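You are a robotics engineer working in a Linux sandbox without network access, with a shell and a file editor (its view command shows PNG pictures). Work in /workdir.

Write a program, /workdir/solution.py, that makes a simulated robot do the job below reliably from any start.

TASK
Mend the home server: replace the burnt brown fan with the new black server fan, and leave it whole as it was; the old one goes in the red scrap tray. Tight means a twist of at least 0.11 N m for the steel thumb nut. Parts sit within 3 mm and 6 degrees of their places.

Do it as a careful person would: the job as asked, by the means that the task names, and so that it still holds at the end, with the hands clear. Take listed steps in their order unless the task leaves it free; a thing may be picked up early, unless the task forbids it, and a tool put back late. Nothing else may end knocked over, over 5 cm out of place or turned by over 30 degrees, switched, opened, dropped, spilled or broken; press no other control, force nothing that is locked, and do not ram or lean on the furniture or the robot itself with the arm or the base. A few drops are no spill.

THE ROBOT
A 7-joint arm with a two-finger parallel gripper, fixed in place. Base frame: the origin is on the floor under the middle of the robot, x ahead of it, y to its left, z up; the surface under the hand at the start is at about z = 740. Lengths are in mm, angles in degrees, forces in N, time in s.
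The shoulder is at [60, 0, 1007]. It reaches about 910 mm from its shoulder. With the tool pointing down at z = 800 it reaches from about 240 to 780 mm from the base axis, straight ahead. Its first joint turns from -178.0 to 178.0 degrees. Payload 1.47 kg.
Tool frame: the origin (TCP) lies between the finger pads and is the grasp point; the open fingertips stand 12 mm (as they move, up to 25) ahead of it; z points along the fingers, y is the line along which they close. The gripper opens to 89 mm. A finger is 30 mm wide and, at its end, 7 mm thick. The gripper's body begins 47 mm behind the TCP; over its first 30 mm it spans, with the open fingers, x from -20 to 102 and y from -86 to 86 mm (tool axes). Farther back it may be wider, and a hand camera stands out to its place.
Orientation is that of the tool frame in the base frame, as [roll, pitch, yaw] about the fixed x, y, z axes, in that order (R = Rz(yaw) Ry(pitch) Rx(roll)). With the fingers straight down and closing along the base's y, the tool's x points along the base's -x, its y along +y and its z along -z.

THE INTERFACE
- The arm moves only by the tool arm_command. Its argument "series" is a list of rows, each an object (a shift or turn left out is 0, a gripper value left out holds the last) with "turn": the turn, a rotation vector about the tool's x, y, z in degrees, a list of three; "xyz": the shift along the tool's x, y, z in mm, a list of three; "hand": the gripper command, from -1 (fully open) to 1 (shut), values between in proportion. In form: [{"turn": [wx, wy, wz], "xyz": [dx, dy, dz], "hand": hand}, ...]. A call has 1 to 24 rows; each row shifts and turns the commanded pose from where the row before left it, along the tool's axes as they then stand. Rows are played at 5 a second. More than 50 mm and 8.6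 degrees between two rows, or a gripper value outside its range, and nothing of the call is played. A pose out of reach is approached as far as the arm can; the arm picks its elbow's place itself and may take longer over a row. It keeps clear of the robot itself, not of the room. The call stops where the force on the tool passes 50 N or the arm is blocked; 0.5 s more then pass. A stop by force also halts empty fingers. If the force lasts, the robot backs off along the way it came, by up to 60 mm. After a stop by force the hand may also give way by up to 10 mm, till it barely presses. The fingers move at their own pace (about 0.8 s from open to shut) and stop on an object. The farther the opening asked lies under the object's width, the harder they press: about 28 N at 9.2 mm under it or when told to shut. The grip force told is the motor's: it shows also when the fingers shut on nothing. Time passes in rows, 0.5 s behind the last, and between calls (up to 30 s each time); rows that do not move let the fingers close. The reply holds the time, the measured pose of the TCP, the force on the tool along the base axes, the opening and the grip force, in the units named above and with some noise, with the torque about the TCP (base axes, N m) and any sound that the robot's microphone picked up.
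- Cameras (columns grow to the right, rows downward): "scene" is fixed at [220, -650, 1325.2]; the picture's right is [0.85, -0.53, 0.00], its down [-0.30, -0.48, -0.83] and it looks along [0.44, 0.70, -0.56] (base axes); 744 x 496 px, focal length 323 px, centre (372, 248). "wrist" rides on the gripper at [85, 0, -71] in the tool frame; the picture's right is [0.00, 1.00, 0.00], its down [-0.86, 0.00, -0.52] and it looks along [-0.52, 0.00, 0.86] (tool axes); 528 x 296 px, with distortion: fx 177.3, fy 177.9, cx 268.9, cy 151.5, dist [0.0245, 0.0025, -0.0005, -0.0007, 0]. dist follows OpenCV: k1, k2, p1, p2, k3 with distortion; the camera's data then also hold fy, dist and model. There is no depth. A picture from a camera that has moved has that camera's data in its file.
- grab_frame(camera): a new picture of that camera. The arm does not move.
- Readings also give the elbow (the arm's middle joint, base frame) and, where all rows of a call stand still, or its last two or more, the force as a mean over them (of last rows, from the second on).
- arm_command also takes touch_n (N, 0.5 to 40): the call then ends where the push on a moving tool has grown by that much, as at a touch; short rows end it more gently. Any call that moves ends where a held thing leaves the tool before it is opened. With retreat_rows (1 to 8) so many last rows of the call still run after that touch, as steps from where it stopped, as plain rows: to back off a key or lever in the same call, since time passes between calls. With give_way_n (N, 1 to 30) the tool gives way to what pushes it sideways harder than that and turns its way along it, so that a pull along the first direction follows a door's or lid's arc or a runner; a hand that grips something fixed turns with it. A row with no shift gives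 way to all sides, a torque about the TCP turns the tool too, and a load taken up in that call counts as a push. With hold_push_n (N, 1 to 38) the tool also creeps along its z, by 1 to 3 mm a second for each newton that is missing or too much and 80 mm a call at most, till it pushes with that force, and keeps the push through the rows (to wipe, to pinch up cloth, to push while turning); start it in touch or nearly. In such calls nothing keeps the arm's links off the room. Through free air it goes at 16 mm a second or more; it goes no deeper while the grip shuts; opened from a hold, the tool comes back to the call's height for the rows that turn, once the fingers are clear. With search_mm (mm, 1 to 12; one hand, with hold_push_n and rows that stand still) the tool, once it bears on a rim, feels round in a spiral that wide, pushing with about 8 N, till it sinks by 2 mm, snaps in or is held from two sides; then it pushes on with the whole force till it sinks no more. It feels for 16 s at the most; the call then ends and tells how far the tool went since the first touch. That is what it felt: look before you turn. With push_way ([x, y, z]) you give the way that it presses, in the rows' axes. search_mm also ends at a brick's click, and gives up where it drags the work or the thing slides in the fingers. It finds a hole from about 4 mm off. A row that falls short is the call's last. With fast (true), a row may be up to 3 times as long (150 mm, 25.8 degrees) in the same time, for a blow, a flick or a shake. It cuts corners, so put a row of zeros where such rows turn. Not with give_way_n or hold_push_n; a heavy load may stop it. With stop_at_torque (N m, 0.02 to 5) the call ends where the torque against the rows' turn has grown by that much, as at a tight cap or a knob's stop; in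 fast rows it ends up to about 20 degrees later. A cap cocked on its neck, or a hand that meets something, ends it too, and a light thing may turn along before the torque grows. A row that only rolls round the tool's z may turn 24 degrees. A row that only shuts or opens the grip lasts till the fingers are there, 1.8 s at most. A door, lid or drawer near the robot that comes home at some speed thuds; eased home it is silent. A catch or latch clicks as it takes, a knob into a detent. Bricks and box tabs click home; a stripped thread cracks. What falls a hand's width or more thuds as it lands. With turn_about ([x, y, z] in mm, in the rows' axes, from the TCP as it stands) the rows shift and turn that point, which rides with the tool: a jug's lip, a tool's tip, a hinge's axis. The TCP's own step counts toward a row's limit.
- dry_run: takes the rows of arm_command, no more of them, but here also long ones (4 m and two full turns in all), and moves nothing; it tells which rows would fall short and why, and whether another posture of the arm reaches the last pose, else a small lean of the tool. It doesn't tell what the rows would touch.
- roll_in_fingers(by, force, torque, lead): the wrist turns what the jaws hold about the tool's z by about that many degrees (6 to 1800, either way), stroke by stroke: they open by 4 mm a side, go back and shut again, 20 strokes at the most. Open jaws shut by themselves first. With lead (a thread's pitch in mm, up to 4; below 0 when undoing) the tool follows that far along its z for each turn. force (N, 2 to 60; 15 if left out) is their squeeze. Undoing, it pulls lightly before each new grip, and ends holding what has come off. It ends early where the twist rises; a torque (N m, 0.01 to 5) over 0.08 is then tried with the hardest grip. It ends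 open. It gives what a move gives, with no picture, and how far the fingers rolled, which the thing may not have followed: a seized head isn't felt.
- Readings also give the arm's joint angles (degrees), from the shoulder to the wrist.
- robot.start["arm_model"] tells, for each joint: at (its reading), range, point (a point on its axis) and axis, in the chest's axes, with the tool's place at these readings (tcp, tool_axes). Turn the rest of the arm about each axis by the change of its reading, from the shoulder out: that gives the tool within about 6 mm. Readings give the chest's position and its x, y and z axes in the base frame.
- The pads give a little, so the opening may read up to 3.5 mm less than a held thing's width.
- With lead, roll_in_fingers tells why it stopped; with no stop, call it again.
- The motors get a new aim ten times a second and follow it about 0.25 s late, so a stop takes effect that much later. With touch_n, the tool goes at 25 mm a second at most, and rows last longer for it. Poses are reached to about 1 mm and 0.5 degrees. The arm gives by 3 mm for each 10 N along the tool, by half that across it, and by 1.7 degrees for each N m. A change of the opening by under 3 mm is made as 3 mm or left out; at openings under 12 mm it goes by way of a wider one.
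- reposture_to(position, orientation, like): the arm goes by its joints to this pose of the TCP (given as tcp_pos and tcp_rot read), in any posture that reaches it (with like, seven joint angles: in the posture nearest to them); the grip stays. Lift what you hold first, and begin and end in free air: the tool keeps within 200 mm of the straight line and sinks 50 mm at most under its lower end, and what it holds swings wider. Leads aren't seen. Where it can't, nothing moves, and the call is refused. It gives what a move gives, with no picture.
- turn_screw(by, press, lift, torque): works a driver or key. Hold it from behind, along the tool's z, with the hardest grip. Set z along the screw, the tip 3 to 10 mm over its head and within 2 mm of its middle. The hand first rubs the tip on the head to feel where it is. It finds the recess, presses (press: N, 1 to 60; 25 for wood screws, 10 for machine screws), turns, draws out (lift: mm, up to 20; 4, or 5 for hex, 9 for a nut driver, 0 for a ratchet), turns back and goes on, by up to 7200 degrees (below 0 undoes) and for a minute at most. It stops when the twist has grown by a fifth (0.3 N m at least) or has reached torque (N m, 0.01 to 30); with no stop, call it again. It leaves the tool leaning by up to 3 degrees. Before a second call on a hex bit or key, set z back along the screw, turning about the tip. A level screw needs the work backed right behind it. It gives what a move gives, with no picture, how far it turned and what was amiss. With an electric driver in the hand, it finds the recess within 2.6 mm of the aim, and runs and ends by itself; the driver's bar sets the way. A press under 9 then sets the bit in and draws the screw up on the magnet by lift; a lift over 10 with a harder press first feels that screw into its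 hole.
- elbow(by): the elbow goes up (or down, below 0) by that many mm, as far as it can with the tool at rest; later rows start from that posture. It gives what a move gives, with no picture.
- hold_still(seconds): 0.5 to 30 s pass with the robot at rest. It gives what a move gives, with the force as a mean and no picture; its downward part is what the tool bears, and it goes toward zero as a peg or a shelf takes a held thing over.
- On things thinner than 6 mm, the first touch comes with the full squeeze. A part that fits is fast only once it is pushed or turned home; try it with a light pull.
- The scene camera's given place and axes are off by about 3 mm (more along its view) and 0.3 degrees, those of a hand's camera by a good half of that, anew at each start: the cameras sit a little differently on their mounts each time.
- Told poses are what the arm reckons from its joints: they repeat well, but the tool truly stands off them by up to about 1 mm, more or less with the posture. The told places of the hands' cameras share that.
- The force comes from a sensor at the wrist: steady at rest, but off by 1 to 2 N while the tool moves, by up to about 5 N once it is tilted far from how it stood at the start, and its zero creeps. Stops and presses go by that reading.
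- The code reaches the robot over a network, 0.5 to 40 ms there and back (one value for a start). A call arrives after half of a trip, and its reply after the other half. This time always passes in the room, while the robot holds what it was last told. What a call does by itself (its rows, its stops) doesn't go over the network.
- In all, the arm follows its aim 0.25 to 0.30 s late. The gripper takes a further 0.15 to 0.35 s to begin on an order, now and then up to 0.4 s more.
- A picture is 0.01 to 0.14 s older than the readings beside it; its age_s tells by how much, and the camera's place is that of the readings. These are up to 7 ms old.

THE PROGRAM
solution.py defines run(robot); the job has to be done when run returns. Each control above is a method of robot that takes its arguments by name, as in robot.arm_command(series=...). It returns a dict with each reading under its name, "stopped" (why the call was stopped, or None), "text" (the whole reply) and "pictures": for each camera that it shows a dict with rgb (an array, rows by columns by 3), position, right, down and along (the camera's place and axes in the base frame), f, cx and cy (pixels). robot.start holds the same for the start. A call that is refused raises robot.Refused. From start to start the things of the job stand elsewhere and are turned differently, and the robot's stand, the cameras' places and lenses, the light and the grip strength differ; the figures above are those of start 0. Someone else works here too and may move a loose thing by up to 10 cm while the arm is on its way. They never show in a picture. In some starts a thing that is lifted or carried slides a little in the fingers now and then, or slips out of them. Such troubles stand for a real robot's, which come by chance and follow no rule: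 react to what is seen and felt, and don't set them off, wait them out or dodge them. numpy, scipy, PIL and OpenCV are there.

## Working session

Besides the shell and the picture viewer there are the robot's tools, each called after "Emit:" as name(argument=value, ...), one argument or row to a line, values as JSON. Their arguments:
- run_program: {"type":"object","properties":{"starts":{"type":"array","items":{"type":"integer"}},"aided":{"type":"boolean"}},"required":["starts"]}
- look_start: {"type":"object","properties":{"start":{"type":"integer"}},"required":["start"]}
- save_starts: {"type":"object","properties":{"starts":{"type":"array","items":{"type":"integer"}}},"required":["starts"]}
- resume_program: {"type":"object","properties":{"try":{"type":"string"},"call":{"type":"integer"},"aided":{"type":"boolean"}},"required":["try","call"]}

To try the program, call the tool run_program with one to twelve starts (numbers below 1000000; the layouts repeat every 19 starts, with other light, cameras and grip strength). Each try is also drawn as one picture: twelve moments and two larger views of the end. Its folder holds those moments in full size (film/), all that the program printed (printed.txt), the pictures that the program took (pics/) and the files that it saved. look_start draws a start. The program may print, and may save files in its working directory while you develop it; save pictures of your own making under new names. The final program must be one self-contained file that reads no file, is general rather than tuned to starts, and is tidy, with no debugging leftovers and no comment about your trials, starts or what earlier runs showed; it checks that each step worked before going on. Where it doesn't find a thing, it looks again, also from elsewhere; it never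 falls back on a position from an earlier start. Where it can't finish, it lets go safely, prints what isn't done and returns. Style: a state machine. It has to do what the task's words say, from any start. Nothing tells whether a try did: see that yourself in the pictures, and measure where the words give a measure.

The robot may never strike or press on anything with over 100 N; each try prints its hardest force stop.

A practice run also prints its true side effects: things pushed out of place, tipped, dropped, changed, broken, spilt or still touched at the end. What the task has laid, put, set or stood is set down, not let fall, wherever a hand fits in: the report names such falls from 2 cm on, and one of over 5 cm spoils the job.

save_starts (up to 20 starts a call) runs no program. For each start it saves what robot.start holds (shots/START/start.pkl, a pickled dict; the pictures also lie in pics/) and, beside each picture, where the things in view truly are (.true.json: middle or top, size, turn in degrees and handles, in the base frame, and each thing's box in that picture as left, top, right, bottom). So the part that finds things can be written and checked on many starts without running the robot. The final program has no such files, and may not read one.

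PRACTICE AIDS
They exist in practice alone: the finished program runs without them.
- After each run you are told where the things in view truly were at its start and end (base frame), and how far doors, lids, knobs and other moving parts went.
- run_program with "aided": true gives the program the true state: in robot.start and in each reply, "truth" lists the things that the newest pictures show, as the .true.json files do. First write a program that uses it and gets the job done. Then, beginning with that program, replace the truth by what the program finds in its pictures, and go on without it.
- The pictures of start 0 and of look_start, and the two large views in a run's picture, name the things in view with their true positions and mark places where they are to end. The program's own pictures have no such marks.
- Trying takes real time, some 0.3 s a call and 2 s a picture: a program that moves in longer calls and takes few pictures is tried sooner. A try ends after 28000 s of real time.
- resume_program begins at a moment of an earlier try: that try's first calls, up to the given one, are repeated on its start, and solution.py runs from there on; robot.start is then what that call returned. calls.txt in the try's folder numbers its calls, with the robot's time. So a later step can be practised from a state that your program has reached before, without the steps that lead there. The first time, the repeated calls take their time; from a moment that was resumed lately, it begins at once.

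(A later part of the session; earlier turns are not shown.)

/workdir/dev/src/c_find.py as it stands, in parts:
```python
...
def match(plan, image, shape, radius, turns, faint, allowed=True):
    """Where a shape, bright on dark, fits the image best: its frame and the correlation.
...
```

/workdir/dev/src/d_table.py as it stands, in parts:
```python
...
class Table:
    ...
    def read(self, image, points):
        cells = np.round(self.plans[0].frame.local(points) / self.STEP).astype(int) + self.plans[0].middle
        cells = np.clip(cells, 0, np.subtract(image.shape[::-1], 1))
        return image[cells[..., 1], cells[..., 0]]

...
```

```bash
cd /workdir; L=runs/008_start3/log.txt; awk '$1>=378 && $1<=394 || p' $L | cut -c1-250 | head -24; grep -h "touch_nut" runs/008_*/log.txt | tr '\n' ' '; echo; for s in 1 3 5 6 8 12; do grep -c hold_push runs/008_start$s/log.txt; done; grep -h "^== " runs/008_start5/log.txt | tr '\n' ';'
```

```text
378 arm_ 9 {'stop_at_torque': 0.12} t 635.8 [500.0, 400.8, 819.4] [-179.9, 0.1, -57.9] F [-0.5, 0.9, 0.2] T -0.01 w 18.6 14.9 J [-10.4, 95.4] e [-0.5, 0.4, 0.0] 
379 arm_ 1  t 636.9 [500.2, 400.5, 819.4] [-179.9, 0.1, -57.8] F [-0.1, -0.3, 0.2] T 0.0 w 30.0 0.1 J [-10.4, 95.4] e [-0.3, 0.1, 0.0] 
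380 arm_ 9  t 639.3 [500.4, 399.3, 819.6] [179.9, 0.2, 142.3] F [0.0, -0.1, 0.3] T 0.0 w 30.0 0.0 J [25.9, -88.2] e [-0.1, -1.1, 0.2] 
381 arm_ 1  t 641.2 [499.9, 400.3, 819.5] [179.9, 0.2, 142.3] F [-0.1, -0.2, 0.1] T 0.0 w 20.1 16.6 J [25.9, -88.1] e [-0.6, -0.1, 0.1] 
382 arm_ 9 {'stop_at_torque': 0.12} t 643.6 [499.8, 400.5, 819.0] [180.0, -0.1, -57.7] F [-1.5, 2.4, 0.2] T 0.03 w 20.1 16.4 J [-10.3, 95.5] e [-0.7, 0.1, 0.1] 
383 arm_ 1  t 644.8 [500.4, 399.9, 819.4] [180.0, -0.1, -57.8] F [-0.1, 0.1, 0.0] T -0.01 w 30.0 0.1 J [-10.3, 95.6] e [-0.1, -0.5, 0.5] 
384 arm_ 9  t 647.2 [500.3, 399.8, 819.6] [-179.8, 0.2, 142.5] F [-0.6, 0.0, 0.4] T 0.01 w 30.0 0.0 J [25.8, -88.3] e [-0.2, -0.6, 0.7] 
385 arm_ 1  t 649.1 [500.1, 400.7, 819.8] [-179.9, 0.2, 142.0] F [-0.4, 0.0, 0.4] T 0.02 w 19.4 16.4 J [25.7, -87.8] e [-0.4, 0.3, 0.9] 
386 arm_ 9 {'stop_at_torque': 0.12} t 651.9 [500.5, 400.5, 819.4] [-180.0, 0.1, -19.2] F [0.2, -0.1, 0.1] T -0.06 w 18.2 14.9 J [-3.3, 59.9] e [0.0, 0.1, 0.9] stopped in row 8: the torque grew by the amount asked; the commanded pose is now the measur
387 arm_ 1  t 653.0 [500.6, 400.5, 819.4] [-180.0, 0.1, -18.7] F [-0.1, -0.2, 0.2] T -0.01 w 30.0 0.1 J [-3.1, 59.4] e [0.1, 0.0, 0.0] 
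388 arm_ 3  t 654.2 [500.2, 400.7, 819.3] [179.9, 0.1, 42.7] F [-0.1, -0.1, 0.3] T 0.0 w 30.0 0.0 J [8.5, 3.5] e [-0.3, 0.2, -0.1] 
389 arm_ 1  t 655.6 [500.2, 400.7, 819.3] [179.9, 0.1, 42.7] F [0.2, -0.1, 0.2] T -0.07 w 20.1 24.7 J [8.5, 3.5] e [-0.3, 0.2, -0.1] 
390 arm_ 23 {'stop_at_torque': 0.2} t 661.6 [500.2, 400.8, 819.0] [180.0, 0.1, -2.0] F [-0.4, -0.1, 0.2] T 0.19 w 18.6 21.8 J [0.4, 44.5] e [-0.3, 0.3, -0.4] 
391 arm_ 1  t 662.8 [500.2, 400.7, 819.1] [180.0, 0.1, -2.6] F [-0.4, 0.0, 0.2] T 0.0 w 36.1 0.0 J [0.3, 45.0] e [-0.3, 0.2, -0.3] 
392 arm_ 1  t 663.9 [500.3, 400.7, 819.1] [180.0, 0.1, -2.6] F [-0.3, -0.1, 0.0] T 0.0 w 50.2 0.1 J [0.3, 45.0] e [-0.2, 0.2, -0.3] 
393 arm_ 4  t 665.3 [500.7, 400.7, 859.9] [180.0, 0.1, -2.6] F [-0.2, 0.1, 0.3] T 0.01 w 50.2 0.1 J [0.4, 44.9] e [0.2, 0.2, 0.0] 
394 arm_ 22  t 670.3 [500.6, 400.5, 860.0] [179.9, 0.1, 169.6] F [-0.2, -0.2, 0.2] T 0.0 w 60.0 0.1 J [31.5, -114.9] e [0.1, -0.6, 0.1] 
  > touch_nut = 800.60   > touch_nut = 800.60   > touch_nut = 800.40   > touch_nut = 800.80   > touch_nut = 800.40   > touch_nut = 800.80   > touch_nut = 800.40   > touch_nut = 800.20   > touch_nut = 800.10   > touch_nut = 801.20   > touch_nut = 800.90   > touch_nut = 801.00   > touch_nut = 800.60   > touch_nut = 800.60   > touch_nut = 800.10   > touch_nut = 800.50   > touch_nut = 800.30   > touch_nut = 800.50 
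2
1
1
0
2
1
== find_server None call 0 t 0;== calibrate None call 5 t 14.3;== undo_nut left nut call 30 t 47.1;== park left nut call 88 t 150.0;== undo_nut right nut call 94 t 158.4;== park right nut call 152 t 259.2;== lift_bar bar call 158 t 267.1;== park bar call 167 t 277.5;== pull_fan burnt fan call 173 t 286.2;== scrap_fan burnt fan call 182 t 298.2;== fetch new fan call 188 t 308.0;== fetch new fan call 209 t 338.1;== fit_fan new fan call 216 t 346.3;== fetch bar call 227 t 378.1;== fit_bar bar call 236 t 393.5;== fetch left nut call 246 t 407.1;== fit_nut left nut call 255 t 417.9;== tighten_nut left nut call 264 t 430.8;== fetch right nut call 325 t 544.7;== fit_nut right nut call 334 t 554.8;== tighten_nut right nut call 341 t 564.3;== inspect right nut call 398 t 675.8;
```

View /workdir/runs/008_start8/film.png

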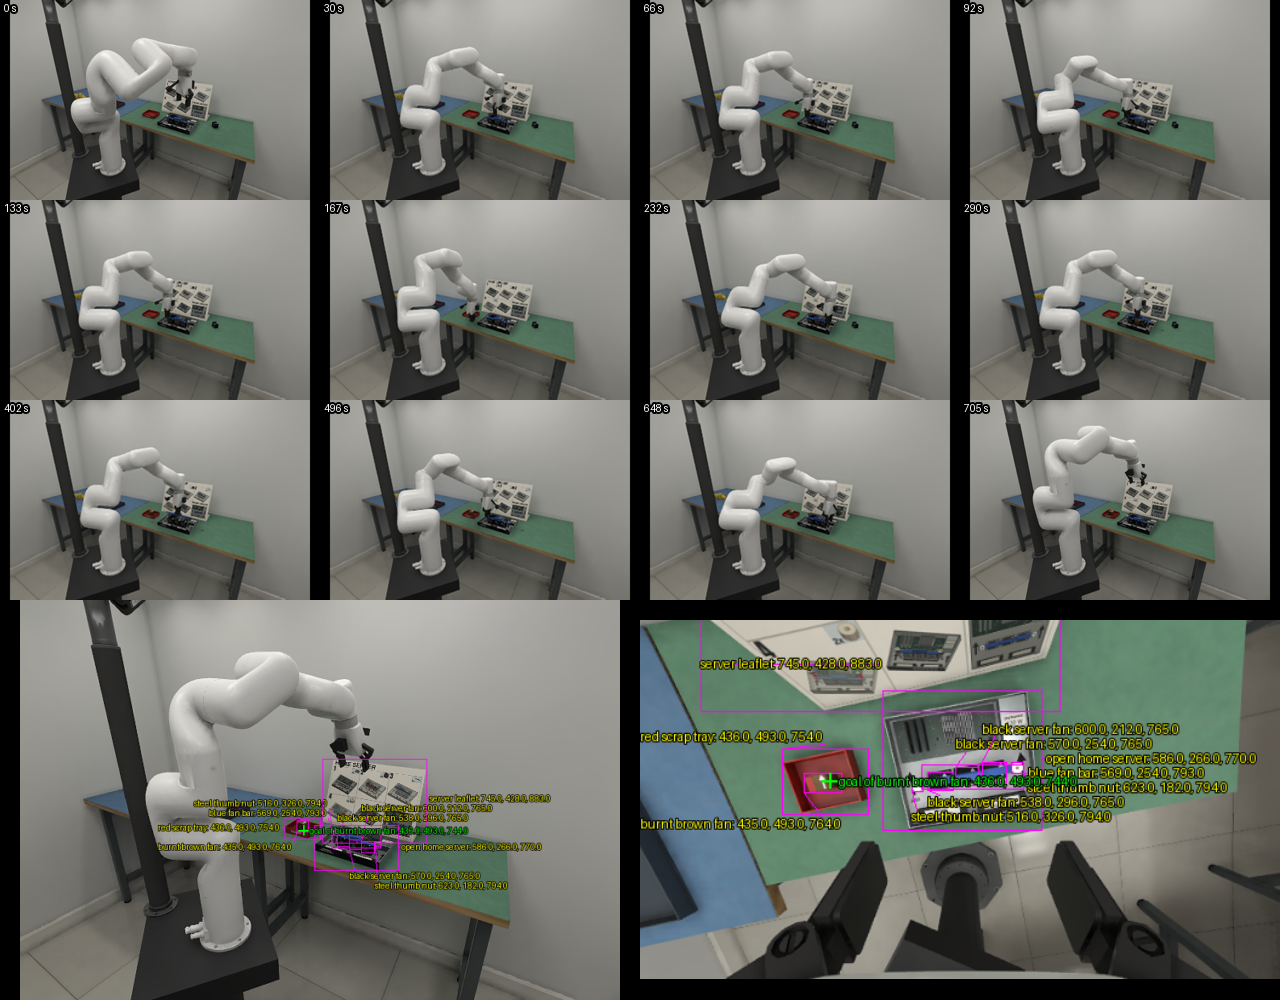

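```bash
cd /workdir && for s in 1 3 5 6 8 12; do echo "-- $s"; grep -h "offset_in_hand" runs/008_start$s/log.txt | awk '{printf "%s ",$4}'; echo; grep -h -B1 hold_push runs/008_start$s/log.txt | grep -v '^--' | cut -c1-30,44-200 | sed 's/ J .* e / e /'; done; grep -h "comes_free" runs/008_*/log.txt | awk '{printf "%s ",$4}'
```

```text
-- 1
-1.39 -0.55 -0.37 5.28 1.49 1.77 -0.65 -0.12 -0.96 -0.75 
238 arm_ 20 {'touch_n': 5} t 3370.3, 828.7] [-179.9, -0.5, 131.8] F [-0.5, -0.2, 2.4] T -0.02 w 12.0 24.6 e [1.1, 0.4, 17.6] stopped in row 12: the force on the tool change
239 arm_ 4 {'hold_push_n': 8, 4} t 373.9 [464.9, 370.1, 813.9] [-179.9, 2.1, 132.0] F [-1.0, 0.2, 1.5] T 0.01 w 12.0 24.6 e [0.2, 0.2, -14.8] the tool went since the first 
262 arm_ 15 {'touch_n': 4} t 3439.6, 827.2] [180.0, 0.0, 132.2] F [-0.3, -0.2, 1.0] T 0.0 w 19.7 25.1 e [0.4, 0.8, 11.1] stopped in row 10: the force on the tool changed by
263 arm_ 4 {'hold_push_n': 8, 4} t 401.1 [402.3, 437.8, 818.8] [179.8, 0.1, 132.0] F [0.4, 0.6, 1.8] T -0.01 w 19.7 24.8 e [0.2, -1.0, -8.4] the tool went since the first t
-- 3
0.94 0.68 -0.13 -0.37 -0.33 -0.07 0.82 0.84 -0.76 -0.57 
221 arm_ 19 {'touch_n': 5} t 3417.6, 804.2] [-180.0, 0.4, 169.5] F [-0.4, 0.0, 0.7] T 0.01 w 28.1 24.2 e [0.6, 0.3, 18.3] stopped in row 10: the force on the tool changed
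222 arm_ 4 {'hold_push_n': 8, 4} t 367.2 [409.5, 417.3, 790.2] [179.9, -0.1, 170.3] F [0.2, 0.3, 1.3] T 0.0 w 28.1 24.0 e [-2.3, 0.0, -14.0] the tool went since the first
-- 5
0.10 0.22 -0.11 0.14 -0.24 0.20 0.07 0.49 -0.69 -0.66 
221 arm_ 19 {'touch_n': 5} t 3479.6, 803.2] [-179.9, 0.2, -56.4] F [-0.3, -0.5, 0.1] T -0.01 w 28.1 24.5 e [0.4, 0.5, 16.5] stopped in row 11: the force on the tool changed
222 arm_ 4 {'hold_push_n': 8, 4} t 372.9 [354.6, 478.9, 791.1] [-179.7, 0.5, -55.5] F [0.2, 2.3, 5.0] T 0.02 w 28.1 25.6 e [-0.1, -0.2, -12.1] the tool went since the first
-- 6
-1.08 0.48 0.38 0.33 -1.40 -1.24 -0.32 -0.65 -0.69 -0.88 
-- 8
-1.54 -0.56 0.53 0.61 -0.36 -0.60 -0.83 -0.59 -0.17 0.08 
235 arm_ 19 {'touch_n': 5} t 3254.8, 802.2] [180.0, 0.0, -54.0] F [-0.3, 0.3, 0.5] T 0.03 w 28.0 25.4 e [0.3, 0.3, 16.2] stopped in row 11: the force on the tool changed b
236 arm_ 4 {'hold_push_n': 8, 4} t 379.1 [570.2, 254.8, 790.1] [179.7, 0.2, -53.8] F [0.4, 0.0, 0.4] T 0.03 w 28.0 25.0 e [0.5, 0.3, -12.1] the tool went since the first t
351 arm_ 15 {'touch_n': 4} t 5182.3, 826.7] [-179.8, 0.0, 126.3] F [-0.5, 0.4, -0.1] T 0.03 w 19.6 23.8 e [0.9, 0.6, 10.7] stopped in row 10: the force on the tool chang
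352 arm_ 4 {'hold_push_n': 8, 4} t 564.0 [622.2, 182.5, 819.3] [179.7, 0.2, 125.8] F [0.8, 0.3, 0.4] T -0.07 w 19.2 22.2 e [-1.0, 0.8, -7.4] the tool went since the firs
-- 12
-0.13 0.20 -0.13 -0.14 0.17 0.16 -1.94 -1.61 -1.30 0.61 
220 arm_ 19 {'touch_n': 5} t 3391.3, 803.3] [-179.9, 0.1, -22.8] F [-0.2, -0.2, 0.2] T -0.01 w 27.9 25.8 e [0.5, -0.5, 17.0] stopped in row 11: the force on the tool changed
221 arm_ 4 {'hold_push_n': 8, 4} t 367.2 [420.8, 391.9, 789.4] [-179.2, 0.2, -22.8] F [-0.7, 0.2, 0.4] T -0.01 w 27.9 25.5 e [-2.5, 0.1, -13.9] the tool went since the first
False True False False True False False True False True False False True False True False True False True False False True False False True False False True False True 
```

```bash
cd /workdir && awk '/== fetch new fan/{p=1} /== fetch bar/{p=0} p' runs/008_start8/log.txt | sed 's/ T [-0-9.]* w/ w/; s/arm_ //; s/the commanded pose.*//' | cut -c1-190 | grep -v "'table_z'"
```

```text
== fetch new fan call 200 t 327.1
201 2  t 328.7 [435.1, 493.5, 860.4] [179.9, 0.0, 128.6] F [0.5, -0.1, -0.2] w 88.8 0.0 J [-33.3, -89.3] e [-0.3, 0.2, 0.4] 
202 14  t 332.1 [417.1, 405.4, 1085.2] [179.9, -20.2, 48.1] F [-0.1, 0.0, 0.2] w 88.8 0.0 J [-47.5, 4.9] e [-0.7, 0.8, 0.2] 
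203 PIC burnt brown fan [435, 493, 764] y-51.0 t0
204 7  t 334.1 [541.6, 240.4, 1084.3] [-179.9, -20.1, 26.2] F [-0.3, -0.3, 0.4] w 88.8 0.0 J [-61.5, 8.1] e [-1.7, -0.7, -0.7] 
205 2  t 335.0 [543.1, 241.3, 1085.6] [-179.9, -20.1, 26.2] F [0.0, -0.4, 0.3] w 88.8 0.0 J [-61.9, 7.6] e [-0.2, 0.2, 0.6] 
206 PIC 
207 7  t 337.0 [597.4, 42.9, 1085.3] [-179.7, -19.9, 4.2] F [-0.4, -0.3, -0.1] w 88.8 0.1 J [-70.4, 12.1] e [-1.0, 0.3, 0.3] 
208 PIC 
  > find_fan = F(820.9,121.2,-93.66)
  > seek = F(820.9,121.2,-93.66)
  > grasp_for = (P(820.9,121.2,785.0,f-3.7,l15),False)
209 11  t 341.0 [820.2, 120.4, 859.7] [-179.8, -14.9, -4.1] F [-0.2, -0.2, 0.2] w 60.0 0.0 J [-41.4, 2.5] e [-0.7, -0.8, -0.3] 
210 PIC 
  > find_fan = F(822.2,119.6,-96.96)
  > grasp_for = (P(822.2,119.6,785.0,f-7.0,l15),False)
211 2  t 342.5 [821.3, 118.6, 829.1] [-179.9, -15.0, -7.1] F [-0.1, -0.3, -0.2] w 60.0 0.1 J [-41.2, 5.2] e [-0.9, -1.0, -0.9] 
212 2  t 343.5 [821.8, 119.6, 830.9] [-179.9, -15.1, -7.1] F [-0.3, -0.5, 0.1] w 60.0 0.0 J [-41.1, 5.5] e [-0.4, 0.0, 0.9] 
213 PIC 
  > find_fan = F(822.2,119.5,-96.96)
  > grasp_for = (P(822.2,119.5,785.0,f-7.0,l15),False)
214 2  t 345.6 [817.1, 120.3, 807.4] [-179.8, -15.1, -7.1] F [0.0, -0.3, 0.1] w 56.0 0.0 J [-40.5, 4.3] e [-0.3, 0.2, 1.0] 
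215 6 {'touch_n': 6} t 347.3 [817.6, 120.6, 785.2] [-179.9, -15.1, -7.1] F [-0.2, -0.4, 0.3] w 56.0 0.1 J [-39.6, 4.4] e [0.2, 0.5, 0.8] 
216 1  t 348.7 [817.5, 120.7, 785.2] [-179.8, -15.1, -7.1] F [-0.3, -0.3, 0.6] w 40.0 25.0 J [-39.6, 4.3] e [0.1, 0.6, 0.8] 
  > parking = P(735.1,41.5,785.0,f-7.0,l15)
217 4  t 350.1 [817.6, 120.1, 861.7] [-179.9, -14.9, -7.2] F [0.0, -0.4, -0.1] w 40.0 25.1 J [-43.6, 5.3] e [0.2, 0.0, 1.7] 
218 2  t 351.1 [817.8, 120.3, 859.5] [-179.9, -14.9, -7.2] F [-0.3, -0.2, -0.1] w 40.0 25.0 J [-43.6, 5.2] e [0.4, 0.2, -0.5] 
219 7  t 353.0 [734.6, 41.9, 798.0] [-179.9, -14.9, -7.2] F [-0.4, 0.0, -0.3] w 40.0 25.0 J [-43.4, -13.5] e [-0.5, 0.4, -0.4] 
220 11 {'touch_n': 3} t 354.4 [734.8, 41.8, 795.3] [-179.9, -14.9, -7.2] F [-0.5, -0.2, 0.7] w 40.0 25.0 J [-43.1, -13.5] e [-0.3, 0.3, 16.9] stopped in row 4: the force on the tool changed 
221 1  t 355.8 [734.8, 41.7, 795.3] [-179.9, -14.8, -7.2] F [-0.6, -0.2, 0.4] w 56.0 0.1 J [-43.1, -13.5] e [-0.3, 0.2, 0.0] 
222 3  t 356.9 [734.3, 42.4, 860.6] [-179.9, -14.9, -7.2] F [-0.4, -0.4, -0.3] w 56.0 0.1 J [-46.6, -10.5] e [-0.8, 0.9, 0.6] 
== fetch new fan call 222 t 356.9
  > grasp_for = (P(740.0,40.9,785.0,f-97.0,l-0),bool)
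223 15  t 360.5 [739.6, 41.5, 829.8] [179.8, 0.2, -97.4] F [0.0, 0.1, -0.1] w 60.0 0.1 J [-55.5, 80.7] e [-0.4, 0.6, -0.2] 
224 PIC black server fan [739, 41, 760] y-98.0 t0
  > find_fan = F(739.5,41.3,-96.96)
  > grasp_for = (P(739.5,41.3,785.0,f-97.0,l-0),bool)
225 2  t 362.6 [738.7, 41.7, 807.0] [179.8, 0.2, -97.4] F [0.2, 0.0, -0.2] w 44.0 0.0 J [-54.5, 80.1] e [-0.8, 0.4, -0.0] 
226 6 {'touch_n': 6} t 364.3 [739.1, 41.6, 785.4] [179.8, 0.2, -97.4] F [0.3, 0.5, 0.2] w 44.0 0.1 J [-53.3, 79.9] e [-0.4, 0.3, 0.4] 
227 1  t 365.7 [739.1, 41.6, 785.4] [179.8, 0.2, -97.4] F [0.5, 0.5, 0.2] w 28.0 25.4 J [-53.3, 79.9] e [-0.4, 0.3, 0.4] 
228 PIC black server fan [539, 296, 765] y-54.0 t0 ; black server fan [739, 41, 760] y-97.0 t0 ; black server fan [601, 212, 765] y-54.0 t0
  > find_fan = F(739.5,41.0,263.04)
  > offset_in_hand = 0.53
229 5  t 367.3 [739.8, 42.1, 860.1] [179.8, 0.2, -97.4] F [0.2, 0.3, -0.5] w 28.0 25.4 J [-54.6, 82.1] e [0.3, 0.8, 0.1] 
== fit_fan new fan call 229 t 367.3
230 9  t 369.7 [570.5, 256.3, 859.9] [180.0, 0.0, -54.0] F [0.4, 0.4, -0.5] w 28.0 25.0 J [-58.3, 56.3] e [0.4, 1.8, -0.1] 
231 2  t 370.6 [570.5, 254.3, 860.3] [180.0, 0.0, -54.1] F [0.5, 0.3, -0.6] w 28.0 25.1 J [-58.4, 56.1] e [0.4, -0.2, 0.3] 
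232 PIC black server fan [571, 254, 835] y-54.0 t0
  > like = (F(570.0,254.0,-53.54),0.82)
  > find_fan = F(571.1,254.0,-53.67)
  > offset_in_hand = 0.61
233 2  t 371.8 [570.6, 254.2, 860.2] [180.0, 0.0, -54.1] F [0.3, 0.4, -0.5] w 28.0 25.4 J [-58.4, 56.1] e [0.9, -0.3, 0.2] 
234 5  t 373.3 [570.1, 253.8, 814.1] [180.0, 0.0, -54.0] F [0.4, 0.0, -0.6] w 28.0 25.4 J [-55.4, 53.7] e [0.4, -0.7, 0.1] 
235 19 {'touch_n': 5} t 376.0 [570.0, 254.8, 802.2] [180.0, 0.0, -54.0] F [-0.3, 0.3, 0.5] w 28.0 25.4 J [-54.1, 53.4] e [0.3, 0.3, 16.2] stopped in row 11: the force on the tool changed by 
236 4 {'hold_push_n': 8, 'search_mm': 4} t 379.1 [570.2, 254.8, 790.1] [179.7, 0.2, -53.8] F [0.4, 0.0, 0.4] w 28.0 25.0 J [-52.6, 52.9] e [0.5, 0.3, -12.1] the tool went since the first tou
237 5 {'touch_n': 12} t 380.9 [570.2, 254.8, 790.1] [179.7, 0.2, -53.8] F [-0.3, -0.1, 0.9] w 28.0 25.1 J [-52.5, 53.0] e [0.0, 0.0, 6.0] stopped in row 5: the force on the tool changed by a
238 1  t 382.0 [570.2, 254.8, 790.1] [179.7, 0.2, -53.8] F [0.3, 0.1, 0.2] w 44.0 0.1 J [-52.5, 53.0] e [0.0, 0.0, 0.0] 
239 3  t 383.2 [570.4, 254.5, 859.8] [-180.0, 0.2, -53.9] F [0.5, 0.2, 0.1] w 44.0 0.0 J [-57.1, 56.5] e [0.2, -0.3, -0.2] 
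240 2  t 384.1 [570.2, 253.6, 859.9] [-180.0, 0.2, -53.9] F [0.2, 0.3, 0.0] w 44.0 0.0 J [-57.2, 56.4] e [0.2, -0.4, -0.1] 
241 PIC black server fan [539, 296, 765] y-54.0 t0 ; black server fan [571, 254, 765] y-54.0 t0 ; black server fan [601, 212, 765] y-54.0 t0
  > like = (F(570.0,253.8,-53.57),0.80)
  > find_fan = F(571.0,254.5,-53.57)
```

```bash
cd /workdir && cat > dev/ana.py <<'E'
import re,sys,glob,numpy as np
for d in sys.argv[1:]:
    L=open(d+'/log.txt').read().split('\n'); st=''; tcp=None; srv=None; out=[]; held=False
    for l in L:
        if l.startswith('=='): st=' '.join(l.split()[1:-4]); continue
        m=re.match(r'(\d+) (\w+) .* t [\d.]+ \[(.*?)\] \[(.*?)\] .* w ([\d.]+) ([\d.]+)',l)
        if m:
            tcp=np.array(eval(m[3])); held=float(m[6])>5
            if "'touch_n': 3" in l and not st.startswith(('calib','tighten')): out.append(f'{st}: down at {tcp[2]}')
            if 'stopped' in l and 'touch_n' not in l and 'stop_at' not in l and 'hold_push' not in l: out.append('STOP '+l[:6]+l[l.index('stopped'):])
        m=re.search(r'like = \(F\((.*?)\)',l)
        if m: srv=np.array(eval(m[1]))
        m=re.search(r'find_fan = F\((.*?)\)',l)
        if m and st.startswith(('pull_fan','fit_fan')) and not held:
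            f=np.array(eval(m[1])); a=np.radians(srv[2]); e=f[:2]-srv[:2]; out.append('arrow u%.1f v%.1f'%(e@[np.cos(a),np.sin(a)],e@[-np.sin(a),np.cos(a)]))
        if ' PIC ' in l and held:
            for nm,c,y,t in re.findall(r'(\w+) \[(.*?)\] y([-\d.]+) t([\d.]+)',l):
                c=np.array(eval(c))
                if np.hypot(*(c-tcp)[:2])<25 and abs(c[2]-tcp[2])<45: out.append(f'{nm}@{st.split()[0]} {(c-tcp).round().astype(int).tolist()}'+(f' tilt{t}' if float(t) else ''))
    print(d,'; '.join(out)); print()
E
python dev/ana.py runs/008_start*
```

```text
runs/008_start1 nut@park [0, 0, -17]; park left nut: down at 765.4; nut@park [0, 0, -17]; park right nut: down at 765.3; bar@lift_bar [1, -2, -21]; bar@park [1, -2, -24]; park bar: down at 772.3; arrow u-52.4 v0.5; arrow u51.5 v0.6; fan@scrap_fan [0, 0, -25]; scrap_fan burnt fan: down at 788.9; fan@fetch [0, 0, -25]; fan@fit_fan [0, -1, -30] tilt1; arrow u-0.3 v1.1; bar@fetch [0, -1, -20]; bar@fit_bar [-2, 1, -20]; nut@fetch [0, 0, -20]; nut@fit_nut [-1, 0, -20]; nut@fetch [0, 0, -20] tilt1; nut@fit_nut [0, 0, -20] tilt1

runs/008_start12 nut@park [1, 0, -18]; park left nut: down at 765.2; nut@park [0, 0, -19]; park right nut: down at 765.5; bar@lift_bar [1, 0, -22]; bar@park [0, -1, -22]; park bar: down at 770.1; arrow u-52.6 v0.5; arrow u51.1 v0.3; fan@pull_fan [1, 0, -25]; fan@scrap_fan [1, 0, -28]; scrap_fan burnt fan: down at 792.0; fan@fetch [2, -2, -24]; fan@fit_fan [2, -1, -25]; arrow u-0.9 v0.8; bar@fetch [0, 0, -21]; bar@fit_bar [0, 0, -21]; nut@fetch [1, -1, -20] tilt1; nut@fit_nut [1, 0, -19] tilt1; nut@fetch [1, -1, -20] tilt1; nut@fit_nut [1, -1, -23]

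runs/008_start3 nut@park [-1, 0, -15]; park left nut: down at 765.1; nut@park [0, 0, -16]; park right nut: down at 765.2; bar@lift_bar [0, 0, -21]; bar@park [0, 1, -21]; park bar: down at 769.6; arrow u-52.8 v0.3; arrow u51.3 v0.5; fan@pull_fan [-1, 0, -25]; fan@scrap_fan [0, 1, -26]; scrap_fan burnt fan: down at 789.2; fan@fetch [-2, 1, -25]; fan@fit_fan [1, 0, -26] tilt1; arrow u-1.0 v0.9; bar@fetch [0, 0, -21]; bar@fit_bar [0, 0, -22]; nut@fetch [0, -1, -21]; nut@fit_nut [1, 1, -21]; nut@fetch [0, 0, -19] tilt1; nut@fit_nut [0, 0, -20] tilt1

runs/008_start5 nut@park [-1, 1, -18]; park left nut: down at 765.9; nut@park [1, 0, -18]; park right nut: down at 765.7; bar@lift_bar [-1, -1, -21] tilt1; bar@park [0, 0, -22] tilt1; park bar: down at 770.7; arrow u-52.8 v0.2; arrow u50.9 v0.2; fan@scrap_fan [0, 0, -26]; scrap_fan burnt fan: down at 790.1; fetch new fan: down at 785.3; fan@fetch [0, 1, -26]; fan@fit_fan [0, 1, -26]; arrow u-0.4 v0.7; bar@fetch [0, 0, -22]; bar@fit_bar [0, 0, -22]; nut@fetch [-1, 0, -20] tilt1; nut@fit_nut [-1, 0, -20] tilt1; nut@fetch [1, 0, -20] tilt1; nut@fit_nut [0, -1, -20]

runs/008_start6 nut@park [1, 0, -19]; park left nut: down at 765.2; nut@park [-1, 0, -18]; park right nut: down at 765.2; bar@lift_bar [1, -1, -21]; bar@park [-1, -1, -22]; park bar: down at 769.7; arrow u-52.6 v0.3; arrow u51.1 v0.3; fan@scrap_fan [2, 3, -25] tilt10; scrap_fan burnt fan: down at 792.3; fan@fetch [1, 0, -25]; fan@fit_fan [1, -1, -25]; arrow u-0.1 v0.3; bar@fetch [0, -2, -20]; bar@fit_bar [1, -1, -21]; nut@fetch [1, 0, -20]; nut@fit_nut [1, -1, -20]; nut@fetch [1, -1, -20]; nut@fit_nut [0, -1, -20]

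runs/008_start8 nut@park [0, 0, -17]; park left nut: down at 765.2; nut@park [0, -1, -15]; park right nut: down at 765.1; bar@lift_bar [1, -1, -21]; bar@park [1, -2, -21]; park bar: down at 769.9; arrow u-52.7 v0.3; arrow u51.4 v0.3; fan@pull_fan [0, -1, -25]; fan@scrap_fan [1, -1, -27]; scrap_fan burnt fan: down at 791.2; fetch new fan: down at 795.3; fan@fetch [0, -1, -25]; fan@fit_fan [0, 0, -25]; arrow u0.0 v1.2; bar@fetch [0, 0, -20]; bar@fit_bar [0, 0, -20]; nut@fetch [0, 0, -20]; nut@fit_nut [0, -1, -21]; nut@fetch [0, 0, -20] tilt1; nut@fit_nut [0, 0, -21] tilt1
```

```bash
cd /workdir && awk '/== undo_nut left/{p=1} /== undo_nut right/{p=0} p' runs/008_start3/log.txt | sed 's/arm_ //; s/the commanded pose.*//' | cut -c1-170 | awk 'NR>=8 && (NR<27 || NR>52)'
```

```text
34 24  t 60.7 [322.9, 433.5, 860.1] [179.8, -0.2, -25.1] F [-0.2, 0.0, 0.2] T 0.01 w 36.1 0.0 J [-16.5, 80.1] e [-0.7, -0.2, 0.2] 
35 4  t 62.1 [322.6, 433.0, 836.3] [179.8, -0.1, -41.4] F [0.2, 0.4, -0.1] T 0.01 w 36.1 0.0 J [-20.2, 94.2] e [-1.1, -0.7, -0.6] 
36 6 {'touch_n': 6} t 63.9 [322.7, 433.6, 814.7] [179.9, -0.1, -41.3] F [-0.3, 0.0, -0.4] T 0.01 w 36.1 0.0 J [-19.3, 93.3] e [-1.0, -0.1, -0.2] 
37 1  t 65.2 [322.8, 433.7, 814.7] [179.9, -0.1, -41.3] F [0.5, 0.6, -0.2] T 0.03 w 19.4 24.1 J [-19.3, 93.2] e [-0.9, 0.0, -0.2] 
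38 9  t 67.6 [324.0, 432.9, 815.0] [-179.9, 0.2, 158.7] F [2.4, -2.0, 0.9] T 0.0 w 18.2 21.9 J [10.2, -96.2] e [0.3, -0.8, -0.3] 
39 1  t 68.8 [322.6, 433.2, 813.9] [-179.9, 0.2, 158.8] F [-0.2, 0.4, -0.1] T 0.01 w 30.0 0.0 J [10.2, -96.0] e [-1.1, -0.5, -1.4] 
40 9  t 71.2 [323.0, 433.7, 814.7] [-179.9, 0.2, -41.7] F [-0.3, 0.4, 0.1] T 0.01 w 30.0 0.1 J [-19.0, 93.3] e [0.4, 0.5, 0.8] 
41 1  t 72.5 [322.7, 433.5, 814.7] [-180.0, 0.2, -41.2] F [-0.3, 0.4, -0.3] T 0.0 w 20.1 25.8 J [-18.8, 92.8] e [0.1, 0.3, 0.8] 
42 9  t 74.9 [323.7, 433.0, 815.0] [-180.0, 0.3, 158.8] F [2.3, -2.3, 1.4] T -0.02 w 20.1 25.7 J [10.4, -96.1] e [1.1, -0.2, 0.7] 
43 1  t 76.1 [322.7, 433.5, 813.9] [-179.6, 0.0, 158.4] F [-0.3, 0.6, -0.2] T 0.02 w 30.0 0.2 J [10.4, -95.9] e [0.1, 0.3, -0.4] 
44 9  t 78.6 [322.6, 433.6, 813.9] [179.9, 0.2, -41.6] F [0.1, 0.1, -0.1] T 0.0 w 30.0 0.1 J [-18.9, 93.3] e [0.0, 0.4, -0.4] 
45 1  t 80.0 [322.4, 433.8, 815.0] [179.9, 0.1, -41.6] F [0.8, 1.3, -0.3] T -0.01 w 18.6 22.2 J [-18.9, 93.4] e [-0.2, 0.6, 0.7] 
46 9  t 82.3 [324.5, 432.7, 815.3] [-179.9, 0.1, 158.8] F [2.4, -2.0, 1.6] T -0.01 w 18.2 21.5 J [10.7, -96.2] e [1.9, -0.5, 0.5] 
47 1  t 83.5 [323.0, 433.1, 814.3] [-179.9, 0.1, 158.9] F [-0.3, 0.1, -0.2] T 0.02 w 30.0 0.0 J [10.8, -96.1] e [0.4, -0.1, -0.5] 
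48 9  t 85.9 [322.6, 433.4, 814.6] [-180.0, 0.3, -41.5] F [0.2, 0.2, -0.2] T 0.01 w 30.0 0.0 J [-18.8, 93.1] e [0.0, 0.2, -0.2] 
49 1  t 87.0 [323.0, 433.2, 814.5] [179.9, 0.1, -41.4] F [1.1, 1.1, -0.2] T -0.01 w 20.1 24.6 J [-18.8, 93.3] e [0.4, 0.0, -0.3] 
50 9  t 89.4 [323.5, 433.0, 814.7] [-179.9, 0.2, 159.1] F [2.8, -0.6, -0.4] T -0.01 w 20.1 24.6 J [11.1, -96.2] e [0.9, -0.2, -0.5] 
51 1  t 90.8 [322.0, 433.3, 814.8] [-179.9, 0.2, 158.6] F [0.1, 0.3, -0.5] T 0.01 w 29.6 0.1 J [11.0, -95.6] e [-0.6, 0.1, -0.4] 
52 9  t 93.2 [322.6, 433.5, 814.3] [180.0, 0.3, -41.5] F [0.1, 0.0, -0.2] T 0.01 w 29.6 0.1 J [-18.1, 93.4] e [0.0, 0.3, -0.9] 
  > comes_free = False
79 1  t 139.2 [322.0, 434.0, 813.9] [-179.9, 0.1, 158.7] F [0.1, 0.1, -0.5] T 0.01 w 29.6 0.0 J [15.0, -94.3] e [-2.1, 1.2, -0.9] 
80 9  t 141.5 [323.1, 433.1, 814.6] [179.8, 0.1, -41.6] F [-0.4, -0.1, -0.3] T 0.01 w 29.6 0.0 J [-17.3, 93.9] e [1.1, -0.9, 0.7] 
81 1  t 142.9 [322.9, 433.6, 814.4] [179.7, 0.1, -41.1] F [-0.4, -0.4, 0.2] T 0.0 w 19.4 25.3 J [-17.2, 93.5] e [0.9, -0.4, 0.5] 
82 9  t 145.4 [323.1, 433.5, 814.8] [-180.0, 0.1, 158.7] F [-0.1, -1.6, 1.6] T 0.0 w 18.6 23.3 J [14.6, -94.6] e [1.1, -0.5, 0.5] 
83 hold 0 {'seconds': 0.5} t 146.4 [323.1, 433.5, 814.8] [179.9, 0.1, 158.5] F [0.3, -0.6, 2.0] T 0.0 w 18.6 23.4 J [14.6, -94.5] e [1.1, -0.5, 0.5] 
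84 2  t 147.4 [323.0, 433.2, 815.4] [180.0, 0.1, 158.5] F [-0.1, -0.3, -0.6] T -0.01 w 18.6 23.1 J [14.6, -94.5] e [1.0, -0.8, -0.4] 
85 hold 0 {'seconds': 0.5} t 148.4 [323.1, 433.3, 815.6] [180.0, 0.1, 158.5] F [-0.2, -0.2, -0.5] T 0.01 w 18.6 23.4 J [14.6, -94.5] e [1.1, -0.7, -0.2] 
86 2  t 149.4 [323.0, 433.1, 814.8] [180.0, 0.1, 158.5] F [-0.3, -0.2, 0.0] T 0.01 w 18.6 23.7 J [14.6, -94.5] e [1.0, -0.9, 0.5] 
  > comes_free = False
87 1  t 150.5 [323.0, 433.1, 814.8] [180.0, 0.1, 158.5] F [-0.6, 0.0, -0.2] T 0.0 w 29.6 0.0 J [14.6, -94.5] e [1.0, -0.9, 0.5] 
88 9  t 152.9 [321.9, 434.0, 814.6] [179.8, -0.1, -41.5] F [-0.3, 0.2, 0.1] T 0.01 w 29.6 0.0 J [-18.1, 94.0] e [-0.1, 0.0, 0.3] 
89 1  t 154.3 [322.3, 433.7, 814.6] [179.8, -0.2, -41.5] F [-0.2, -0.1, 0.0] T 0.01 w 19.8 25.8 J [-18.1, 94.0] e [0.3, -0.3, 0.3] 
90 9  t 156.7 [323.5, 433.0, 814.6] [179.9, 0.3, 158.9] F [2.6, -1.8, -0.1] T 0.01 w 19.8 25.9 J [13.9, -94.9] e [1.5, -1.0, -0.2] 
91 hold 0 {'seconds': 0.5} t 157.7 [323.5, 432.9, 814.6] [179.9, 0.3, 158.9] F [2.8, -1.5, -0.3] T 0.0 w 19.8 26.0 J [13.9, -94.9] e [1.5, -1.1, -0.2] 
92 2  t 158.7 [323.5, 433.1, 815.5] [180.0, 0.3, 158.9] F [3.3, -1.3, -0.8] T 0.0 w 19.8 26.1 J [13.9, -95.0] e [1.5, -0.9, -0.8] 
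93 2  t 159.7 [323.5, 433.1, 815.6] [180.0, 0.3, 158.9] F [3.2, -1.4, -0.7] T 0.01 w 19.8 25.5 J [13.9, -95.0] e [1.5, -0.9, -0.7] 
94 hold 0 {'seconds': 0.5} t 160.7 [323.5, 433.1, 815.7] [179.9, 0.3, 158.9] F [3.1, -1.6, -0.6] T 0.0 w 19.8 25.9 J [13.9, -95.0] e [1.5, -0.9, -0.6] 
95 9 {'touch_n': 4} t 163.0 [322.4, 433.3, 828.6] [179.9, 0.1, 158.6] F [-0.2, 0.2, -0.4] T 0.0 w 19.8 25.9 J [14.3, -95.1] e [0.4, -0.7, -0.2] 
  > comes_free = True
96 4  t 164.4 [322.6, 433.6, 860.0] [-179.9, -0.1, 158.6] F [-0.1, 0.0, -0.3] T 0.0 w 19.8 25.6 J [15.1, -96.3] e [0.6, -0.4, 0.1] 
== park left nut call 96 t 164.4
    {'table_z': '739.90', 'server': 'F(412.2,417.6,-10.31)', 'tray': 'None', 'air': '0.00'}
  > parking = P(226.0,447.2,766.9,f158.9,l0)
97 4  t 165.8 [226.9, 447.0, 859.4] [-179.9, -0.1, 158.6] F [-0.1, 0.3, -0.5] T 0.0 w 19.8 25.6 J [20.0, -85.8] e [0.9, -0.2, -0.5] 
98 PIC open home server [415, 437, 770] y-10.0 t0 ; black server fan [361, 426, 765] y-10.0 t0 ; blue fan bar [412, 417, 794] y-10.0 t1 ; steel thumb nut [226, 447, 844] 
99 4  t 167.2 [226.7, 447.1, 780.4] [-179.9, -0.1, 158.7] F [0.1, 0.2, -0.1] T 0.0 w 19.8 25.8 J [15.8, -82.6] e [0.7, -0.1, -0.5] 
100 11 {'touch_n': 3} t 169.9 [226.9, 447.6, 765.1] [-179.9, -0.1, 158.6] F [0.2, 0.2, 0.1] T 0.02 w 19.8 25.8 J [15.3, -81.7] e [0.9, 0.4, 4.2] stopped in row 11: the fo
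101 1  t 171.3 [226.9, 447.6, 765.1] [-179.9, -0.1, 158.6] F [-0.1, 0.3, -0.1] T 0.02 w 35.7 0.0 J [15.3, -81.7] e [0.9, 0.4, 0.0] 
102 4  t 172.7 [226.5, 446.7, 860.3] [-179.9, -0.1, 158.6] F [-0.4, 0.0, -0.3] T 0.01 w 35.7 0.1 J [19.0, -86.0] e [0.5, -0.5, 0.4] 
```

```bash
cd /workdir && sed -n 36,39p runs/008_start3/calls.txt | cut -c1-300; cat > solution.py <<'E'
import numpy as np
def run(robot):
    def go(tag,rows,**k):
        l=robot.arm_command(series=rows,**k); print(tag,l['tcp_pos'],l['tcp_rot'],l['joint angles'][2]); return l
    go('still',[{'xyz':[0,0,0]}])
    go('24x0.04 z',[{'xyz':[0,0,0.04]}]*24); go('again',[{'xyz':[0,0,0.04]}]*24); go('again',[{'xyz':[0,0,0.04]}]*24)
    go('24x1.04 z',[{'xyz':[0,0,-1.04]}]*24); go('again',[{'xyz':[0,0,-1.04]}]*24)
    go('roll+0.05',[{'xyz':[0,0,0.05],'turn':[0,0,22.2]}]*8+[{'xyz':[0,0,0.05],'turn':[0,0,-22.2]}]*8)
    go('again',[{'xyz':[0,0,0.05],'turn':[0,0,22.2]}]*8+[{'xyz':[0,0,0.05],'turn':[0,0,-22.2]}]*8)
    go('again',[{'xyz':[0,0,0.05],'turn':[0,0,22.2]}]*8+[{'xyz':[0,0,0.05],'turn':[0,0,-22.2]}]*8)
    try: go('roll+0.3',[{'xyz':[0,0,0.3],'turn':[0,0,22.2]}]*8+[{'xyz':[0,0,0.3],'turn':[0,0,-22.2]}]*8)
    except robot.Refused as e: print('refused',e)
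    for i in range(6):
        robot.arm_command(series=[{'xyz':[0,0,0.4]}]); robot.arm_command(series=[{'hand':(i%2)*0.5}])
    go('6x0.4 with grips',[{'xyz':[0,0,0]}])
    for i in range(6):
        robot.arm_command(series=[{'xyz':[0,0,0.4]}])
    go('6x0.4 calls',[{'xyz':[0,0,0]}])
    for i in range(4):
        robot.arm_command(series=[{'xyz':[0,0,0.05],'turn':[0,0,22.2]}]*8); robot.arm_command(series=[{'hand':0.5}]);robot.arm_command(series=[{'turn':[0,0,-22.2]}]*8); robot.arm_command(series=[{'hand':0}])
    go('4 strokes 0.4',[{'xyz':[0,0,0]}])
    go('turn',[{'turn':[0,0,-20]}]*3); go('side',[{'xyz':[20,20,0]}]*8)
    for by in (100,100,-60,200):
        try:
            l=robot.elbow(by=by); print('elbow',by,l['time_s'],l['tcp_pos'],l['tcp_rot'],l['joint angles'],l['elbow'],l['text'].split('\n')[-1][:100])
        except robot.Refused as e: print('refused',e)
    go('still',[{'xyz':[0,0,0]}])
E
```

```text
36 63.9 s arm_command
37 65.2 s arm_command
38 67.6 s arm_command
39 68.8 s arm_command
```

Emit:
run_program(
  starts=[3],
  aided=true,
)

```text
start 3: the program ran to its end; ended at 99 s after 54 calls; force stops 0; side effects: none; picture: runs/009_start3/film.png
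truly, at the start (base frame, mm): open home server middle [416.0, 437.0, 770.0], turned -10.0 degrees; black server fan middle [361.0, 427.0, 765.0], turned -10.0 degrees; black server fan middle [576.0, 253.0, 760.0], turned 168.0 degrees; black server fan middle [463.0, 408.0, 765.0], turned -10.0 degrees; blue fan bar middle [412.0, 417.0, 793.0], turned -10.0 degrees; steel thumb nut middle [323.0, 433.0, 794.0], turned -10.0 degrees; steel thumb nut middle [501.0, 401.0, 794.0], turned -10.0 degrees; burnt brown fan middle [412.0, 417.0, 765.0], turned -10.0 degrees; red scrap tray top [201.0, 574.0, 744.0], turned -31.0 degrees; red scrap tray middle [201.0, 574.0, 754.0], turned -31.0 degrees
truly, at the end (base frame, mm): open home server middle [416.0, 437.0, 770.0], turned -10.0 degrees; black server fan middle [361.0, 427.0, 765.0], turned -10.0 degrees; black server fan middle [576.0, 253.0, 760.0], turned 168.0 degrees; black server fan middle [463.0, 408.0, 765.0], turned -10.0 degrees; blue fan bar middle [412.0, 417.0, 793.0], turned -10.0 degrees; steel thumb nut middle [323.0, 433.0, 794.0], turned -10.0 degrees; steel thumb nut middle [501.0, 401.0, 794.0], turned -10.0 degrees; burnt brown fan middle [412.0, 417.0, 765.0], turned -10.0 degrees; red scrap tray top [201.0, 574.0, 744.0], turned -31.0 degrees
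still [128.1, 437.7, 1012.5] [-180.0, 0.0, 180.0] 2.1
24x0.04 z [128.1, 437.7, 1012.5] [-180.0, 0.0, 180.0] 2.1
again [128.1, 437.7, 1012.5] [-180.0, 0.0, 180.0] 2.1
again [128.1, 437.7, 1012.5] [-180.0, 0.0, 180.0] 2.1
24x1.04 z [128.1, 437.6, 1036.7] [-180.0, 0.0, 180.0] 2.4
again [128.3, 437.3, 1060.2] [-180.0, 0.0, 180.0] 2.6
roll+0.05 [127.9, 437.5, 1059.0] [180.0, 0.0, -179.7] 3.6
again [128.3, 437.7, 1057.1] [-180.0, 0.0, -179.6] 5.9
again [128.3, 437.7, 1055.9] [-179.9, -0.1, -179.8] 7.4
roll+0.3 [128.1, 438.2, 1051.3] [180.0, 0.0, -179.7] 1.6
6x0.4 with grips [127.8, 437.5, 1049.1] [-180.0, 0.0, -180.0] 1.7
6x0.4 calls [127.6, 437.5, 1045.8] [-180.0, 0.0, -180.0] 1.8
4 strokes 0.4 [128.2, 437.4, 1043.3] [180.0, 0.0, -179.9] 2.5
turn [128.0, 437.5, 1043.3] [-180.0, 0.0, -119.9] 1.1
side [-90.6, 379.0, 1043.2] [180.0, 0.0, -120.1] 16.8
elbow 100 94.0 [-90.6, 379.0, 1043.2] [180.0, 0.0, -120.1] [92.7, -14.5, 16.7, 118.8, 4.3, 75.1, -132.0] [46.2, -25.1, 1303.0] chest axes: [[1.0, 0.0, 0.0], [0.0, 1.0, 0.0], [0.0, 0.0, 1.0]]
elbow 100 94.8 [-90.6, 379.0, 1043.2] [180.0, 0.0, -120.1] [92.7, -14.5, 16.7, 118.8, 4.3, 75.1, -132.0] [46.2, -25.1, 1303.0] chest axes: [[1.0, 0.0, 0.0], [0.0, 1.0, 0.0], [0.0, 0.0, 1.0]]
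elbow -60 96.8 [-90.4, 379.0, 1042.9] [180.0, 0.0, -120.1] [174.5, -25.1, -52.2, 118.1, -20.0, 78.6, -110.7] [158.0, 32.2, 1286.1] chest axes: [[1.0, 0.0, 0.0], [0.0, 1.0, 0.0], [0.0, 0.0, 1.0]]
elbow 200 98.1 [-90.7, 378.9, 1043.0] [180.0, 0.0, -120.1] [147.6, -16.5, -31.4, 118.7, -8.8, 75.7, -120.5] [109.0, 2.1, 1300.9] chest axes: [[1.0, 0.0, 0.0], [0.0, 1.0, 0.0], [0.0, 0.0, 1.0]]
still [-90.6, 379.0, 1043.2] [180.0, 0.0, -120.1] -31.5
```

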